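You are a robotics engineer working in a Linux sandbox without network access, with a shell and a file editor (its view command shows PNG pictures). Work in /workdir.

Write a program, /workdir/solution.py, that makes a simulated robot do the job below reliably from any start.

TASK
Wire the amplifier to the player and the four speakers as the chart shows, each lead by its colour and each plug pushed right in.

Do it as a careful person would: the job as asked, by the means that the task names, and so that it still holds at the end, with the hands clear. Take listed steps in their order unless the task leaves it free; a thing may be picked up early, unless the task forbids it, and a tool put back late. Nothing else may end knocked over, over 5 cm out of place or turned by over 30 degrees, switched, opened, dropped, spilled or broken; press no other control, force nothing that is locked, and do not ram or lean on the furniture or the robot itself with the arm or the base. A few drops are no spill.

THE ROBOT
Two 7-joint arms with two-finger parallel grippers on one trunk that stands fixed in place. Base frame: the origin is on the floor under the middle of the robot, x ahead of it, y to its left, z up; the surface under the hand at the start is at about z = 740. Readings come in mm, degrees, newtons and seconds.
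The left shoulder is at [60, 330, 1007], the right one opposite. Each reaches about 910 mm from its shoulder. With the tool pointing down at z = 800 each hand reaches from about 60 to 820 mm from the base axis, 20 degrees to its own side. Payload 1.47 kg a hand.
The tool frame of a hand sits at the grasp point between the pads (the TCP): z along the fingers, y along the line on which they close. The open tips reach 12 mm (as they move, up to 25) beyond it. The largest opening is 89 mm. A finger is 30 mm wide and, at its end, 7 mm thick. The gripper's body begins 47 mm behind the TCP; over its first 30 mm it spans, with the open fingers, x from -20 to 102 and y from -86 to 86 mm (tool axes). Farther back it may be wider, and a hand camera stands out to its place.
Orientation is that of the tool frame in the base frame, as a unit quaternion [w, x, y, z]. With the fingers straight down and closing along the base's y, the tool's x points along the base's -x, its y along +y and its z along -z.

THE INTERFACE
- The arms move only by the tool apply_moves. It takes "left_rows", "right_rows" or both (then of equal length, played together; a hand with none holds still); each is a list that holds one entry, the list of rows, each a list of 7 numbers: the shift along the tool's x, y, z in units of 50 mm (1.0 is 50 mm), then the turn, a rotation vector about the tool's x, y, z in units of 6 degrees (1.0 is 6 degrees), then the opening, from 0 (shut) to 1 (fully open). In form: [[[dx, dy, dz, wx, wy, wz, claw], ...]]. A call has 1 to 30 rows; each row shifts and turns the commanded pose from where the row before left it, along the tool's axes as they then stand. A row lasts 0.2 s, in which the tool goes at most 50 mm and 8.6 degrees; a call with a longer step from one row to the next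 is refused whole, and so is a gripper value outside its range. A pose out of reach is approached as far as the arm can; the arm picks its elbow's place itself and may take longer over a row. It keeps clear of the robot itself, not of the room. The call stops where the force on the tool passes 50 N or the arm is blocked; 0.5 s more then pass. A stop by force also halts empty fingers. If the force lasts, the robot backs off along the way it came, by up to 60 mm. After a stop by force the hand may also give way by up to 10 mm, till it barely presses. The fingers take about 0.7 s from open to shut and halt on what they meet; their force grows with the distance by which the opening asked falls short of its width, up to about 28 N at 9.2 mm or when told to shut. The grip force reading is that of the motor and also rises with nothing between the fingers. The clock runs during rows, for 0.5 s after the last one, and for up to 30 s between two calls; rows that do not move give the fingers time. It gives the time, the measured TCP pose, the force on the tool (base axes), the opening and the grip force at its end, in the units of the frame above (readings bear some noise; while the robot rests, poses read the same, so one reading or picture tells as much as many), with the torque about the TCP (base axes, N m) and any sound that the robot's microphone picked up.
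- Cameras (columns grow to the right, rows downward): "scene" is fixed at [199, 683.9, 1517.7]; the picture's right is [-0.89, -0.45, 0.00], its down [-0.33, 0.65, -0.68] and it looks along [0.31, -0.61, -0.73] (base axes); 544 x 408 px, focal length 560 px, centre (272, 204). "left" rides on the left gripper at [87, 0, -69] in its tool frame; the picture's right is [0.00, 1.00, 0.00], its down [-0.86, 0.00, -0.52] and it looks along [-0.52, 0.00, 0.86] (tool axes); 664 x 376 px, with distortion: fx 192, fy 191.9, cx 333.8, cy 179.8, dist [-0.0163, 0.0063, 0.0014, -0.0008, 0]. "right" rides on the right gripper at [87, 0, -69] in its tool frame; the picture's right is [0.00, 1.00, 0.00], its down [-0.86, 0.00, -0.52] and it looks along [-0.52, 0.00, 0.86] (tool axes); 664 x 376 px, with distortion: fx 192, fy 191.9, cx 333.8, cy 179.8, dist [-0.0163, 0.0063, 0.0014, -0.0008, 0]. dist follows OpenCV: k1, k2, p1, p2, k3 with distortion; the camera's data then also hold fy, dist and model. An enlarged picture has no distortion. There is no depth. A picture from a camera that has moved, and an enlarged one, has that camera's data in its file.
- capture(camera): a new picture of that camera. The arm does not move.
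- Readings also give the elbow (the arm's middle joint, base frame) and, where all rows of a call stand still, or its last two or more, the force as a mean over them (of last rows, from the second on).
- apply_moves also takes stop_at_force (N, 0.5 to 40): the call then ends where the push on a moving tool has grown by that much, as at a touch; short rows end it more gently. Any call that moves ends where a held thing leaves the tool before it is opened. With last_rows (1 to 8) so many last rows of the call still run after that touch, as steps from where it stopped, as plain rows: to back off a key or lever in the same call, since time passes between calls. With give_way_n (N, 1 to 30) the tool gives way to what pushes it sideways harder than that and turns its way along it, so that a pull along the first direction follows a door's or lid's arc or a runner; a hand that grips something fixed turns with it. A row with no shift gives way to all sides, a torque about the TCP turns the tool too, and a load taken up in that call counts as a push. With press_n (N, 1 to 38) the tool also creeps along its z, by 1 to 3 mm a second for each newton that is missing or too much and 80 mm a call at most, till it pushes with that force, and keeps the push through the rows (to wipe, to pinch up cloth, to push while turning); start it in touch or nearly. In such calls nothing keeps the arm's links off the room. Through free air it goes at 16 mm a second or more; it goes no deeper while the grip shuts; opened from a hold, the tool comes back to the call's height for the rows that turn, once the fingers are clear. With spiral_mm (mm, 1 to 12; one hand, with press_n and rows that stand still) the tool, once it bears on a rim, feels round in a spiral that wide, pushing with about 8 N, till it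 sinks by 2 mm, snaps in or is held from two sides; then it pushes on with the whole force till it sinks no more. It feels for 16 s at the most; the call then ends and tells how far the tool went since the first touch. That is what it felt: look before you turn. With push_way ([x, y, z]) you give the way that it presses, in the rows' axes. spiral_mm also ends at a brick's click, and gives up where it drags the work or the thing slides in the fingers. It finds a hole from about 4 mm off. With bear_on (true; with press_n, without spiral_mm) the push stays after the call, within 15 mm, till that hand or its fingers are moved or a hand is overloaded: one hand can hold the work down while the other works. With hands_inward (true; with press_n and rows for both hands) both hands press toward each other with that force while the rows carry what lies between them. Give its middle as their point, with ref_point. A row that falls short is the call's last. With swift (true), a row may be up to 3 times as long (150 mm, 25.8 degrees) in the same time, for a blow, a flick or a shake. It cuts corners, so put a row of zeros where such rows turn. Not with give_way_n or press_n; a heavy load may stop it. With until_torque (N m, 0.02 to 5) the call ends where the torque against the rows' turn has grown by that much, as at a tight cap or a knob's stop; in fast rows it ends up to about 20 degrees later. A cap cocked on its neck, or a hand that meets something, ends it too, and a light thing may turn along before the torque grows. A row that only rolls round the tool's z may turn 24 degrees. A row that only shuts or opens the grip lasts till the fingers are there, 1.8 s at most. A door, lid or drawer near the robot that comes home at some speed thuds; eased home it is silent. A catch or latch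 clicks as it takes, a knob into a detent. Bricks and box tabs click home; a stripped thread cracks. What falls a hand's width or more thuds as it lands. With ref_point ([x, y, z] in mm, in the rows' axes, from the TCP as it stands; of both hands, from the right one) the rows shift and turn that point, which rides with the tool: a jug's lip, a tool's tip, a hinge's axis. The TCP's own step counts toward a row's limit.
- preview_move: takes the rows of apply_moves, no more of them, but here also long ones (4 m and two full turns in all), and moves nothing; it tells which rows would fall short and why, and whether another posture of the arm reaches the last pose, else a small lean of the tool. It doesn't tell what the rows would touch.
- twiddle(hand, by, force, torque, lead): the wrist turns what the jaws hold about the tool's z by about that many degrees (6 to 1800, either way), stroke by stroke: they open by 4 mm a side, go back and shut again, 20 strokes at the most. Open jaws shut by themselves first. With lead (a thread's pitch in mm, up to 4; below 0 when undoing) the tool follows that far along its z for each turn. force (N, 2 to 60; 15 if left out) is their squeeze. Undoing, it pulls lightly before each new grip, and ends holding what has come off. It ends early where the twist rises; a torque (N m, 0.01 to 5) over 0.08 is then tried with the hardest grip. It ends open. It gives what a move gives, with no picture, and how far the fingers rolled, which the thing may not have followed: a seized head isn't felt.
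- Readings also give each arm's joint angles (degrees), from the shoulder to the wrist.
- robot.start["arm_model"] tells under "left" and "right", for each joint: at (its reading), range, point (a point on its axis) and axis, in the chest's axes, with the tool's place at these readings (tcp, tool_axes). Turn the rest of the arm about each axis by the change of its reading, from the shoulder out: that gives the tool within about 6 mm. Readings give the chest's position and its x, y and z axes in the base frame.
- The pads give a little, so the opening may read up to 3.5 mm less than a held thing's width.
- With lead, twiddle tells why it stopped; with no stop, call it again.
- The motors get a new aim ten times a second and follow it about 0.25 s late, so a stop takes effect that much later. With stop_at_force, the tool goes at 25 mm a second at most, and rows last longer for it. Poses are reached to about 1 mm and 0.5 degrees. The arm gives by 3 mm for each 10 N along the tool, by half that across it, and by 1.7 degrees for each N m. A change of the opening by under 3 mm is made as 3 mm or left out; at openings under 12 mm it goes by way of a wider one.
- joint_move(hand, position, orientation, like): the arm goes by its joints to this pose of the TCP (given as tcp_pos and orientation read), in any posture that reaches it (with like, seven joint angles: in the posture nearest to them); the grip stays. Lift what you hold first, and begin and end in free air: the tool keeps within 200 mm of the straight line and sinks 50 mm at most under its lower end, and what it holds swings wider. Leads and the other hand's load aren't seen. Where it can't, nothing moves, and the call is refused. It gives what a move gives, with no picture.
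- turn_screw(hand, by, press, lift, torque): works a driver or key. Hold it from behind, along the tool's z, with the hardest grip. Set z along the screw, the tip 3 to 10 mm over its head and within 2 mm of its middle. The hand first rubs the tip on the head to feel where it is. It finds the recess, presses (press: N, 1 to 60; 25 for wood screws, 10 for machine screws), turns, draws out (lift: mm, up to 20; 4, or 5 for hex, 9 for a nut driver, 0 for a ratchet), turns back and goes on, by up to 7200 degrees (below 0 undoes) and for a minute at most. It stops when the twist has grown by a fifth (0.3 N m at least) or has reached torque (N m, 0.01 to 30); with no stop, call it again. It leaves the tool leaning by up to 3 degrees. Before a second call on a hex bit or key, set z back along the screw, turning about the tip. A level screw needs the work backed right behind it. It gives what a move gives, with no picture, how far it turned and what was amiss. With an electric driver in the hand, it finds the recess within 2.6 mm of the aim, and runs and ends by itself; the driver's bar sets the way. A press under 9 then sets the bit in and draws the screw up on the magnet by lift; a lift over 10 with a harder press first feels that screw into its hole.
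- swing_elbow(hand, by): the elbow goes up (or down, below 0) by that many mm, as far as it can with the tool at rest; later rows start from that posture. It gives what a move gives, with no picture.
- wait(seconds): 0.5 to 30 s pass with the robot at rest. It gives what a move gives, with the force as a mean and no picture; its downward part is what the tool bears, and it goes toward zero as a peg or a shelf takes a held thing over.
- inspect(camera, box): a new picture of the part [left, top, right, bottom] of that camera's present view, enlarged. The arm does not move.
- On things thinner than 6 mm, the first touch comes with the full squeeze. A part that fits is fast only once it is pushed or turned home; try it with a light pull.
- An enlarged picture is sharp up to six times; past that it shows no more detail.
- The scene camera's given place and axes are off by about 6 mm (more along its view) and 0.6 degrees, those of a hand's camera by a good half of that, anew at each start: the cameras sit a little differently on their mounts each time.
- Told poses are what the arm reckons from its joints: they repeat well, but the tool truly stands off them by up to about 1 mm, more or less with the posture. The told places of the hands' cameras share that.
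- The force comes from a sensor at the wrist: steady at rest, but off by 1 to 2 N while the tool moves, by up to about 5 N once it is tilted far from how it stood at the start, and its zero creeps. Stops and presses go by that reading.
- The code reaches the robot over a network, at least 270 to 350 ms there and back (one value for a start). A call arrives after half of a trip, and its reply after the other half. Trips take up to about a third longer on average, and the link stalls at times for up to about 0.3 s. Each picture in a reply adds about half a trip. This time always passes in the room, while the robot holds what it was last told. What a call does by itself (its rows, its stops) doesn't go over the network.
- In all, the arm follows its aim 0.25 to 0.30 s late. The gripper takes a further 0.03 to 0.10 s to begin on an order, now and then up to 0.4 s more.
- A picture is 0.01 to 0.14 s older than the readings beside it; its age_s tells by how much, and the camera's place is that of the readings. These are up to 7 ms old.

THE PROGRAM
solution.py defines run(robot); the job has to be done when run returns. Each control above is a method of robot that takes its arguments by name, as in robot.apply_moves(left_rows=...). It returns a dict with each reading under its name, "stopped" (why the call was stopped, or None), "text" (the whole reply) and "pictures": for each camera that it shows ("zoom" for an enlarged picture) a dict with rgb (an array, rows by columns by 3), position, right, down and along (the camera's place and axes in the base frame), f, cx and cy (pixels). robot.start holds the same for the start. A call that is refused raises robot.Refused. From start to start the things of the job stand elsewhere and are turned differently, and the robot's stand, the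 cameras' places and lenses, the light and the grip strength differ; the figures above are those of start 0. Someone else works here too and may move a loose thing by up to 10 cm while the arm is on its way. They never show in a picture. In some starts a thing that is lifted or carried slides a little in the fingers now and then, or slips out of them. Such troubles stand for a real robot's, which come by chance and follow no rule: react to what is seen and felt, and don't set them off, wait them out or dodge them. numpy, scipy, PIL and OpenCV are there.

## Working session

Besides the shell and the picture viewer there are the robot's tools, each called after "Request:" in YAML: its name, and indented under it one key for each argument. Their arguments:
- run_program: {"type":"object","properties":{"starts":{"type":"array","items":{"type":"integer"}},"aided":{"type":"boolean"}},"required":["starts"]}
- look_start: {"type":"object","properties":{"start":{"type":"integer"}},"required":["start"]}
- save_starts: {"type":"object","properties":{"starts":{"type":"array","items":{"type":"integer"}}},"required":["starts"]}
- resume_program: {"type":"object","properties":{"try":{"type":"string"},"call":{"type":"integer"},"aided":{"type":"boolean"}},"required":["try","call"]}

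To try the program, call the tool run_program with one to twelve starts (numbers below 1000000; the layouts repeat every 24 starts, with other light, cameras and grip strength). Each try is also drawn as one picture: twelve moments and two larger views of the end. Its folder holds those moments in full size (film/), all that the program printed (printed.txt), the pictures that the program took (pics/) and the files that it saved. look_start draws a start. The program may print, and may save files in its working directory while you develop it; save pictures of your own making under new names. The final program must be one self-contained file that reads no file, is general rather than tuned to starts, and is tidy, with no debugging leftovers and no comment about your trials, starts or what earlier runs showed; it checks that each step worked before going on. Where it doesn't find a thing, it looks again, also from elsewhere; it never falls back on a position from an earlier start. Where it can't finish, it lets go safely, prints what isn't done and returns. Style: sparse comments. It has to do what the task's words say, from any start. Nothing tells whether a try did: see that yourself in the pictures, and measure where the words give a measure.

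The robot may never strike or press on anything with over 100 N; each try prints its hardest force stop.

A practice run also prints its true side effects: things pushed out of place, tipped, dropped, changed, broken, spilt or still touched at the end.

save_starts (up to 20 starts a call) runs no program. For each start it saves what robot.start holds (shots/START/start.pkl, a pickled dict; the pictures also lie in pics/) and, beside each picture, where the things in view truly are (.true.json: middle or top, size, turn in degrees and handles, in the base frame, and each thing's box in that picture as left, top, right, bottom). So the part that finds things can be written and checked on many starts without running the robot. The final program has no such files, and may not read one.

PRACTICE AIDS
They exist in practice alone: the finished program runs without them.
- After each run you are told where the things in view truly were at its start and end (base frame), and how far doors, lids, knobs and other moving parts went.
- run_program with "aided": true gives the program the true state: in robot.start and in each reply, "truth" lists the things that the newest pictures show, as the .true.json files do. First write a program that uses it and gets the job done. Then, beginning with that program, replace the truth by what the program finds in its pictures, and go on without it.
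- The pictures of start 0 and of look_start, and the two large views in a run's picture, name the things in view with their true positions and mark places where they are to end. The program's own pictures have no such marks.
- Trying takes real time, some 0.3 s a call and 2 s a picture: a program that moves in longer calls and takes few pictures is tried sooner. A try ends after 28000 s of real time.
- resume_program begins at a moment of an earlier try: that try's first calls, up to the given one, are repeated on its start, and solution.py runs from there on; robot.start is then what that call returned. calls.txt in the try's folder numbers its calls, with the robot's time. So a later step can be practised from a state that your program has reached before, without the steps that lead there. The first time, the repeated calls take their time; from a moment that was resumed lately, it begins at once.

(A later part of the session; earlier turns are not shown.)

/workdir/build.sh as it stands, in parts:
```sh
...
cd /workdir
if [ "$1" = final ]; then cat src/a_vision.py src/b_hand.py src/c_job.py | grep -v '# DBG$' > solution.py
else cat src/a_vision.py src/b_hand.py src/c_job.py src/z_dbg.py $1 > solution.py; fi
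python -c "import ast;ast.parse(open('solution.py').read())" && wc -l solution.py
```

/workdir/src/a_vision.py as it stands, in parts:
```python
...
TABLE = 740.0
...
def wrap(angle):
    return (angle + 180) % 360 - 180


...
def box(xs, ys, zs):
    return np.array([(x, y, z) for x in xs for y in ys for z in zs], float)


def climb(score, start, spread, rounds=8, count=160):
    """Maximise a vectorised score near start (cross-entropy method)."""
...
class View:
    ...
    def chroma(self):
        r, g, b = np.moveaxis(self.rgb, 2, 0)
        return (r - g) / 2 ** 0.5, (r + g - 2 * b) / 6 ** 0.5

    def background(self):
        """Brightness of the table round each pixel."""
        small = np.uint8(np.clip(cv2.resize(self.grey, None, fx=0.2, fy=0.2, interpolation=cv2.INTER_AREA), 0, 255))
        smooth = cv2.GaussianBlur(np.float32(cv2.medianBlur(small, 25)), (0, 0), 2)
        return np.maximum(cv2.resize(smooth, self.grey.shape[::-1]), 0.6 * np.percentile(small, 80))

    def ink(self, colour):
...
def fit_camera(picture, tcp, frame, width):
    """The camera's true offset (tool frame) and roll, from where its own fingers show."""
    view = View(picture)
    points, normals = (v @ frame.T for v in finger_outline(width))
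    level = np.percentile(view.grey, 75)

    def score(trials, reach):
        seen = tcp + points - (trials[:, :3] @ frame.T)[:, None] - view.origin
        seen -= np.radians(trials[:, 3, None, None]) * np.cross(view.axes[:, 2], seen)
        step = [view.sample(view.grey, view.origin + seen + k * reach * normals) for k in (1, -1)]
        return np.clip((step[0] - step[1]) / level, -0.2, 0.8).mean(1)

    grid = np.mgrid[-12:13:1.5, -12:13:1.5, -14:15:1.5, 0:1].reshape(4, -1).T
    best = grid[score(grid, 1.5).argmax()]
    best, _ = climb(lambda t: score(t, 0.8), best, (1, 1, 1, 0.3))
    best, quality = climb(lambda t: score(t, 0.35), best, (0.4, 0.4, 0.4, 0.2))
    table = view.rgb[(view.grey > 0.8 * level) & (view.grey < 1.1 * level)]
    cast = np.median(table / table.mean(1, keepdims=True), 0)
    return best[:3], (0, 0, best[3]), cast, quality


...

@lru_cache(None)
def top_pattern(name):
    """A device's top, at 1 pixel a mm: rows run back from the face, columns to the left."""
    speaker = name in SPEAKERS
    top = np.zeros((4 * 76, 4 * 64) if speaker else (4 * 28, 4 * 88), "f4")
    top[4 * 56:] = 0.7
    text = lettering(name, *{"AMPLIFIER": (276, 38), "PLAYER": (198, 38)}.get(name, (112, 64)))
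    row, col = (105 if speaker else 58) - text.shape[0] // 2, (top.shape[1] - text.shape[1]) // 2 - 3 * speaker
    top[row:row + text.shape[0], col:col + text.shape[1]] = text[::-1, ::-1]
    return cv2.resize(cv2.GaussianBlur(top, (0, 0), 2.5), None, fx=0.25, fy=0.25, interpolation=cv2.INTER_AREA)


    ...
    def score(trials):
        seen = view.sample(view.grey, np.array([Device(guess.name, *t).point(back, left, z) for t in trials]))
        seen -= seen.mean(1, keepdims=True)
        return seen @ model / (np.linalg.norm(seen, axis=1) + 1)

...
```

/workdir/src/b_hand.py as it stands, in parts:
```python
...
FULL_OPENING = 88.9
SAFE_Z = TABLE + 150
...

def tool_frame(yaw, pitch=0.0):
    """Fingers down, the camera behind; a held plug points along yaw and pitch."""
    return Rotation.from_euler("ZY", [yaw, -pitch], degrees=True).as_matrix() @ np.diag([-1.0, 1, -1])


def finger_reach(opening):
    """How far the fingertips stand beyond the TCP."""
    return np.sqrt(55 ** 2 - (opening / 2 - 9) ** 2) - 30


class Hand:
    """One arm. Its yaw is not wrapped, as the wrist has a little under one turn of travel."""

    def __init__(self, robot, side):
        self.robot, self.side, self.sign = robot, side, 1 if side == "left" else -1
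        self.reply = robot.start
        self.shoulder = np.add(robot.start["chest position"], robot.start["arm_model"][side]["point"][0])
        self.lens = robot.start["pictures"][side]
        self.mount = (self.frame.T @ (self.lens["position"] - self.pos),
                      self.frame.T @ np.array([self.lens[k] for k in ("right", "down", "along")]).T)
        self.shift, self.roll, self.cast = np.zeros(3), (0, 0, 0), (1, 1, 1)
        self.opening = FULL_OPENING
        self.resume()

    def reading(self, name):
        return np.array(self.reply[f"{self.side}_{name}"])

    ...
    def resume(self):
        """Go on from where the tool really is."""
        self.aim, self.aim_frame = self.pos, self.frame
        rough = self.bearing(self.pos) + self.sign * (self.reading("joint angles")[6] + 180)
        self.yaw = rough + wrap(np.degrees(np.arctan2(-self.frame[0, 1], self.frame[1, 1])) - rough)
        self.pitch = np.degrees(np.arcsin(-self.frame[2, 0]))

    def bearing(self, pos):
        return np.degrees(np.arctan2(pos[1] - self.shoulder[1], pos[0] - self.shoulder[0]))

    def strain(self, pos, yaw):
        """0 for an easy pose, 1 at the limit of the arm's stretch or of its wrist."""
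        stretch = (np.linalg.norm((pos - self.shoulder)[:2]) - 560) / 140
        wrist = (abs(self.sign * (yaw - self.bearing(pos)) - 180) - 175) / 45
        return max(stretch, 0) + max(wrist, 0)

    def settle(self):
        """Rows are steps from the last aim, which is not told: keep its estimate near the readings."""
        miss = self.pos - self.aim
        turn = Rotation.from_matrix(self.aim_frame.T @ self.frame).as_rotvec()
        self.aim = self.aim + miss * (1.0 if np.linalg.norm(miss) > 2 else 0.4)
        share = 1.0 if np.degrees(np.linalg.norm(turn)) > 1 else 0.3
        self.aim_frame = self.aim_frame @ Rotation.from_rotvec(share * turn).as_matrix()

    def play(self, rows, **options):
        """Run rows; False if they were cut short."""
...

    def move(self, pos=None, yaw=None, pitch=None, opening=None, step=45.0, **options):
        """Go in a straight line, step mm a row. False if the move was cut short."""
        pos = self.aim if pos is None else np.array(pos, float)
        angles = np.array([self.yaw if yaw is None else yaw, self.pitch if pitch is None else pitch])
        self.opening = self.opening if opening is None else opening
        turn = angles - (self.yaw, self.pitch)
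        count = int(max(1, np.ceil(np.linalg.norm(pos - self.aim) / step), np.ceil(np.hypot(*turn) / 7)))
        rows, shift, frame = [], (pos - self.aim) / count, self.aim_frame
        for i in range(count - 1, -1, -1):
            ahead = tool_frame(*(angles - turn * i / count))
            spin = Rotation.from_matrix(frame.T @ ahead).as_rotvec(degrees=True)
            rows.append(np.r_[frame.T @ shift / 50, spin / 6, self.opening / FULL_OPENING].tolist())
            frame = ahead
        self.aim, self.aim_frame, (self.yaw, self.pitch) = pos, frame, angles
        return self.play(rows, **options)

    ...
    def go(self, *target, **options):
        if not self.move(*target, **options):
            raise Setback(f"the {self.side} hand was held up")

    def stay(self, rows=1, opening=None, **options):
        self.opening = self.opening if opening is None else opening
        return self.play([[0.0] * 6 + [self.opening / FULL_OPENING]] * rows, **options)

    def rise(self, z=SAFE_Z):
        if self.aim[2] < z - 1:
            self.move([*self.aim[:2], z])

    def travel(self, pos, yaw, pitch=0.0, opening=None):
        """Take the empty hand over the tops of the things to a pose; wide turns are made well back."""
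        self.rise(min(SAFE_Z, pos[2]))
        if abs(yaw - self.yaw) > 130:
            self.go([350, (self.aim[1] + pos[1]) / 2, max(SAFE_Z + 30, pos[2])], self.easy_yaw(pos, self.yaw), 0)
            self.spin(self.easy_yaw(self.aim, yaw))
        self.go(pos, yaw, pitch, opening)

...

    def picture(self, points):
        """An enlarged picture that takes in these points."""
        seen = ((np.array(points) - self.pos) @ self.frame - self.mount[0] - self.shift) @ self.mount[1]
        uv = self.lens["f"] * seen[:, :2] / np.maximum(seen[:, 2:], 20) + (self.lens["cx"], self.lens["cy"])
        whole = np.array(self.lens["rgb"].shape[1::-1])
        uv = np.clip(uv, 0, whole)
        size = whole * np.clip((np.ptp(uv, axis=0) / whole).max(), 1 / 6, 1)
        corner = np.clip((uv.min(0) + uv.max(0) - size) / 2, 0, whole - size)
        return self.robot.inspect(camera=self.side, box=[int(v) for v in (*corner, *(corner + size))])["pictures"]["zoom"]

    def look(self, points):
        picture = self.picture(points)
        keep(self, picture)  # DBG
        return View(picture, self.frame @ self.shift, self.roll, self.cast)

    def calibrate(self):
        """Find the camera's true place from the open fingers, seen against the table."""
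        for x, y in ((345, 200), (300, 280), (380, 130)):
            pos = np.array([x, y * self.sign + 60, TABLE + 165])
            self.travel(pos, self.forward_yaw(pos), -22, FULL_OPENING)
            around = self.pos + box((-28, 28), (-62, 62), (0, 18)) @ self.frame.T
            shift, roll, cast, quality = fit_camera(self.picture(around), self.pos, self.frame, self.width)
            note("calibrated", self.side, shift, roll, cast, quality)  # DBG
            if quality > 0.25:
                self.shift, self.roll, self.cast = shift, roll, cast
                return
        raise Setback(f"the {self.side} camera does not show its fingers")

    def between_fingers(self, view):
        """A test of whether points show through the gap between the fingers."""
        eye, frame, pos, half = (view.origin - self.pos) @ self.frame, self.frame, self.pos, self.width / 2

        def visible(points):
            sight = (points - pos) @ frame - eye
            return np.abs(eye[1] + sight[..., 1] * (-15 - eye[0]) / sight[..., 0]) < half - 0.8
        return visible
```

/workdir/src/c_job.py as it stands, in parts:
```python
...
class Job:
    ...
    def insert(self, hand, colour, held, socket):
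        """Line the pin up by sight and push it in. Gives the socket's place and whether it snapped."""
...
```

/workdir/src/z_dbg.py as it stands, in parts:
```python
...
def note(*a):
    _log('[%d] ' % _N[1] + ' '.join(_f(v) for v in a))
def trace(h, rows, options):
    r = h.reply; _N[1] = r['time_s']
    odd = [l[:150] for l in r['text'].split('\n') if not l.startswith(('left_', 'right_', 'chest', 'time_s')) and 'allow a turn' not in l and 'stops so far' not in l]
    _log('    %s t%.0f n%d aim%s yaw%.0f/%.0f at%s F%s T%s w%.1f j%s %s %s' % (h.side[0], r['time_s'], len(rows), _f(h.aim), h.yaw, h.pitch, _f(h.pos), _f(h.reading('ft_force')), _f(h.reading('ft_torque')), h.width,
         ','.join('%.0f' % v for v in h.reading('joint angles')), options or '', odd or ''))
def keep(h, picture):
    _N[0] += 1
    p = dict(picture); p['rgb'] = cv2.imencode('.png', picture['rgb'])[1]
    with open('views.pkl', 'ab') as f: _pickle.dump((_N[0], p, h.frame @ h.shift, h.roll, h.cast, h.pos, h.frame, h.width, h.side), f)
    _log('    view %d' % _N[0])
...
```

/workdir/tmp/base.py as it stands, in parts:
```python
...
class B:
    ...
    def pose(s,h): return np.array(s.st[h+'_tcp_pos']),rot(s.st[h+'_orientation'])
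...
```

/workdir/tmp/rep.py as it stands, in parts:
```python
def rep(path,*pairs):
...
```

View /workdir/tmp/m0.png

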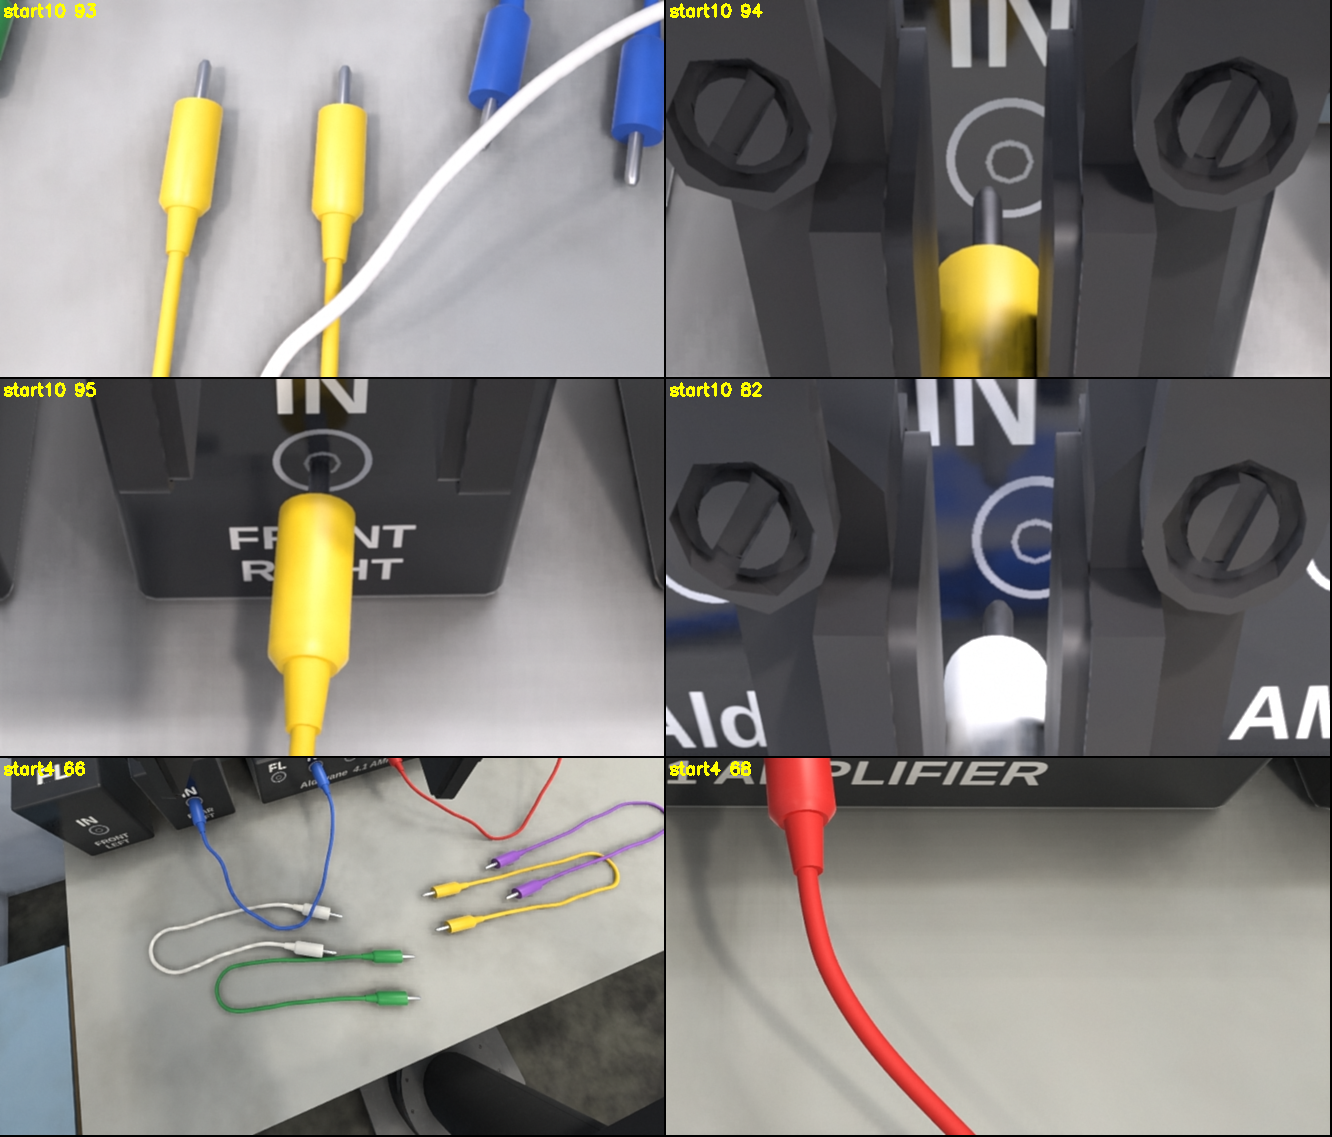

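```bash
cd /workdir && cp -r src src_v1 && cat tmp/rep.py && python - <<'EOF'
import sys; sys.path.insert(0,'tmp')
from rep import rep
rep('src/a_vision.py',
'''        smooth = cv2.GaussianBlur(np.float32(cv2.medianBlur(small, 25)), (0, 0), 2)
        return np.maximum(cv2.resize(smooth, self.grey.shape[::-1]), 0.6 * np.percentile(small, 80))
''','''        usual = np.percentile(small, 80)
        small[small < 0.45 * usual] = 0.9 * usual
        smooth = cv2.GaussianBlur(np.float32(cv2.medianBlur(small, 25)), (0, 0), 2)
        return np.maximum(cv2.resize(smooth, self.grey.shape[::-1]), 0.6 * usual)

    def clutter(self):
        """1 where something other than bare table shows."""
        level = self.background()
        odd = (np.hypot(*self.chroma()) > 0.15 * level) | (np.abs(self.grey / level - 1) > 0.28)
        return np.float32(odd | (self.open < 1))
''',
'''    """The camera's true offset (tool frame) and roll, from where its own fingers show."""''',
'''    """From where a camera's own fingers show: its true offset (tool frame), its roll, its colour cast,
    and the contrast of the faintest edge."""''',
'''    def score(trials, reach):
        seen = tcp + points''','''    def contrast(trials, reach):
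        seen = tcp + points''',
'''        return np.clip((step[0] - step[1]) / level, -0.2, 0.8).mean(1)
''','''        return np.clip((step[0] - step[1]) / level, -0.2, 0.8)
''',
'''    best = grid[score(grid, 1.5).argmax()]
    best, _ = climb(lambda t: score(t, 0.8), best, (1, 1, 1, 0.3))
    best, quality = climb(lambda t: score(t, 0.35), best, (0.4, 0.4, 0.4, 0.2))
''','''    best = grid[contrast(grid, 1.5).mean(1).argmax()]
    best, _ = climb(lambda t: contrast(t, 0.8).mean(1), best, (1, 1, 1, 0.3))
    best, _ = climb(lambda t: contrast(t, 0.35).mean(1), best, (0.4, 0.4, 0.4, 0.2))
''',
'''    return best[:3], (0, 0, best[3]), cast, quality
''','''    return best[:3], (0, 0, best[3]), cast, contrast(best[None], 0.6).reshape(8, -1).mean(1).min()
''')
rep('src/b_hand.py',
('def tool_frame(','def finger_reach'),
'''def tool_frame(yaw, pitch=0.0, roll=0.0):
    """Fingers down, the camera behind; a held plug points along yaw and pitch."""
    return Rotation.from_euler("ZYX", [yaw, -pitch, roll], degrees=True).as_matrix() * [-1, 1, -1]


''',
'''class Hand:''','''@lru_cache(None)
def hand_outline(opening):
    """Points on the outside of the fingers, their links, the body and the camera, in the tool frame."""
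    finger, link = opening / 2 + 13, 52.5 + 0.41 * opening
    parts = [box((-16, 0, 16), (-finger, finger), (20, -15)), box((-25, 0, 25), (-50, 0, 50), [-45]),
             box([-57], (-18, 18), [-80]), box((80, 112), (-22, 22), [-58])]
    parts += [box((-10, 10), (-y, y), [z]) for y, z in np.linspace((finger, -18), (link, -37), 7)]
    return np.vstack(parts)


class Hand:''',
'''        self.shift, self.roll, self.cast = np.zeros(3), (0, 0, 0), (1, 1, 1)''','''        self.shift, self.skew, self.cast = np.zeros(3), (0, 0, 0), (1, 1, 1)''',
'''        self.yaw = rough + wrap(np.degrees(np.arctan2(-self.frame[0, 1], self.frame[1, 1])) - rough)
        self.pitch = np.degrees(np.arcsin(-self.frame[2, 0]))
''','''        yaw, dip, self.roll = Rotation.from_matrix(self.frame * [-1, 1, -1]).as_euler("ZYX", degrees=True)
        self.yaw, self.pitch = rough + wrap(yaw - rough), -dip
''',
('    def strain(','    def settle'),
'''    def wrist(self, pos, yaw):
        """The last joint's angle at this pose, were the elbow straight up."""
        return self.sign * (yaw - self.bearing(pos)) - 180

    def strain(self, pos, yaw):
        """0 for an easy pose, 1 at the limit of the arm's stretch or of its wrist."""
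        stretch = (np.linalg.norm((pos - self.shoulder)[:2]) - 560) / 130
        return max(stretch, 0) + max(abs(self.wrist(pos, yaw)) - 180, 0) / 33

''',
('    def move(','    def go('),
'''    def move(self, pos=None, yaw=None, pitch=None, roll=None, opening=None, step=45.0, **options):
        """Go in a straight line, step mm a row. False if the move was cut short."""
        pos = self.aim if pos is None else np.array(pos, float)
        present = self.yaw, self.pitch, self.roll
        angles = np.array([old if new is None else new for old, new in zip(present, (yaw, pitch, roll))])
        self.opening = self.opening if opening is None else opening
        turn = angles - present
        count = int(max(1, np.ceil(np.linalg.norm(pos - self.aim) / step), np.ceil(np.linalg.norm(turn) / 7)))
        rows, shift, frame = [], (pos - self.aim) / count, self.aim_frame
        for i in range(count - 1, -1, -1):
            ahead = tool_frame(*(angles - turn * i / count))
            spin = Rotation.from_matrix(frame.T @ ahead).as_rotvec(degrees=True)
            rows.append(np.r_[frame.T @ shift / 50, spin / 6, self.opening / FULL_OPENING].tolist())
            frame = ahead
        self.aim, self.aim_frame, (self.yaw, self.pitch, self.roll) = pos, frame, angles
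        return self.play(rows, **options)

''',
'''    def stay(''','''    def feel(self, *target, force=6, **options):
        """A slow move that ends at a touch: for all moves among the things."""
        self.go(*target, step=5, stop_at_force=force, **options)

    def stay(''',
('    def travel(','    def picture('),
'''    def set_posture(self, pos, yaw):
        """Well back from the things, lean the elbow the way that gives the wrist more travel.
        This also keeps the shoulder's first and third joints out of line."""
        lean = 1 if self.sign * yaw > 180 else -1
        joints = self.reading("joint angles")
        if abs(yaw - self.yaw) < 140 and lean * joints[1] < -20 and 25 < joints[2] < 140 and joints[0] > -160:
            return
        station = np.array([360, np.clip(pos[1], *(self.shoulder[1] + (-300, 300))), TABLE + 230])
        yaw = self.easy_yaw(station, yaw)
        self.move([min(self.aim[0], 420), self.aim[1], max(self.aim[2], TABLE + 210)], pitch=0, roll=0)
        like = [-self.sign * self.bearing(station) - 80, -40 * lean, 80, 135, 40 * lean, 65,
                self.wrist(station, yaw) - 28 * lean]
        try:
            self.reply = self.robot.joint_move(
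                hand=self.side, position=station.tolist(), like=[float(v) for v in like],
                orientation=np.roll(Rotation.from_matrix(tool_frame(yaw)).as_quat(), 1).tolist())
        except self.robot.Refused as refusal:
            note("REFUSED", refusal)  # DBG
            self.go(station, yaw, 0, 0)
        self.resume()
        trace(self, [], "JM")  # DBG

    def travel(self, pos, yaw, pitch=0.0, opening=None):
        """Take the empty hand over the tops of the things to a pose."""
        self.rise(min(SAFE_Z, pos[2]))
        self.set_posture(pos, yaw)
        self.go(pos, yaw, pitch, 0, opening)

    def easy_yaw(self, pos, yaw):
        """The nearest yaw that leaves the wrist off its stops."""
        middle = self.bearing(pos) + 180 * self.sign
        return float(np.clip(yaw, middle - 188, middle + 188))

    def forward_yaw(self, pos):
        """An easy yaw that faces the devices."""
        options = [self.easy_yaw(pos, turn) for turn in (0, 360 * self.sign)]
        return min(options, key=lambda yaw: max(abs(wrap(yaw)), 22) + abs(yaw - self.yaw) / 100)

    def park(self):
        pos = self.shoulder + [310, 150 * self.sign, 30]
        if np.linalg.norm(self.aim - pos) > 40:
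            self.rise()
            self.move(pos, self.easy_yaw(pos, self.yaw), 0, 0)

''',
'self.frame @ self.shift, self.roll, self.cast)','self.frame @ self.shift, self.skew, self.cast)',
('        for x, y in ((345, 200)','    def between_fingers'),
'''        fits = []
        for x, y in ((335, 130), (310, 220), (350, 40), (290, 100), (370, 180)):
            pos = np.array([x, y * self.sign + 60, TABLE + 165])
            self.travel(pos, self.forward_yaw(pos), -26, FULL_OPENING)
            around = self.pos + box((-28, 28), (-62, 62), (0, 18)) @ self.frame.T
            fits.append(fit_camera(self.picture(around), self.pos, self.frame, self.width))
            note("calibrated", self.side, fits[-1])  # DBG
            if fits[-1][3] > 0.25:
                break
        self.shift, self.skew, self.cast, _ = max(fits, key=lambda fit: fit[3])

''')
rep('src/z_dbg.py','h.frame @ h.shift, h.roll,','h.frame @ h.shift, h.skew,', "yaw%.0f/%.0f at", "yaw%.0f/%.0f/%.0f at", "h.yaw, h.pitch,","h.yaw, h.pitch, h.roll,")
EOF
grep -n "def \|^class " src/b_hand.py
```

```text
def rep(path,*pairs):
    s=open(path).read()
    for a,b in zip(pairs[::2],pairs[1::2]):
        if isinstance(a,tuple):
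            i=s.index(a[0]); j=s.index(a[1],i) if a[1] else len(s); s=s[:i]+b+s[j:]
        else:
            assert s.count(a)==1,(s.count(a),a); s=s.replace(a,b)
    open(path,'w').write(s)
9:class Setback(Exception):
13:def tool_frame(yaw, pitch=0.0, roll=0.0):
18:def finger_reach(opening):
24:def hand_outline(opening):
33:class Hand:
36:    def __init__(self, robot, side):
47:    def reading(self, name):
51:    def pos(self):
55:    def frame(self):
59:    def width(self):
62:    def resume(self):
69:    def bearing(self, pos):
72:    def wrist(self, pos, yaw):
76:    def strain(self, pos, yaw):
81:    def settle(self):
89:    def play(self, rows, **options):
102:    def move(self, pos=None, yaw=None, pitch=None, roll=None, opening=None, step=45.0, **options):
119:    def go(self, *target, **options):
123:    def feel(self, *target, force=6, **options):
127:    def stay(self, rows=1, opening=None, **options):
131:    def rise(self, z=SAFE_Z):
135:    def set_posture(self, pos, yaw):
157:    def travel(self, pos, yaw, pitch=0.0, opening=None):
163:    def easy_yaw(self, pos, yaw):
168:    def forward_yaw(self, pos):
173:    def park(self):
179:    def picture(self, points):
189:    def look(self, points):
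194:    def calibrate(self):
207:    def between_fingers(self, view):
211:        def visible(points):
```

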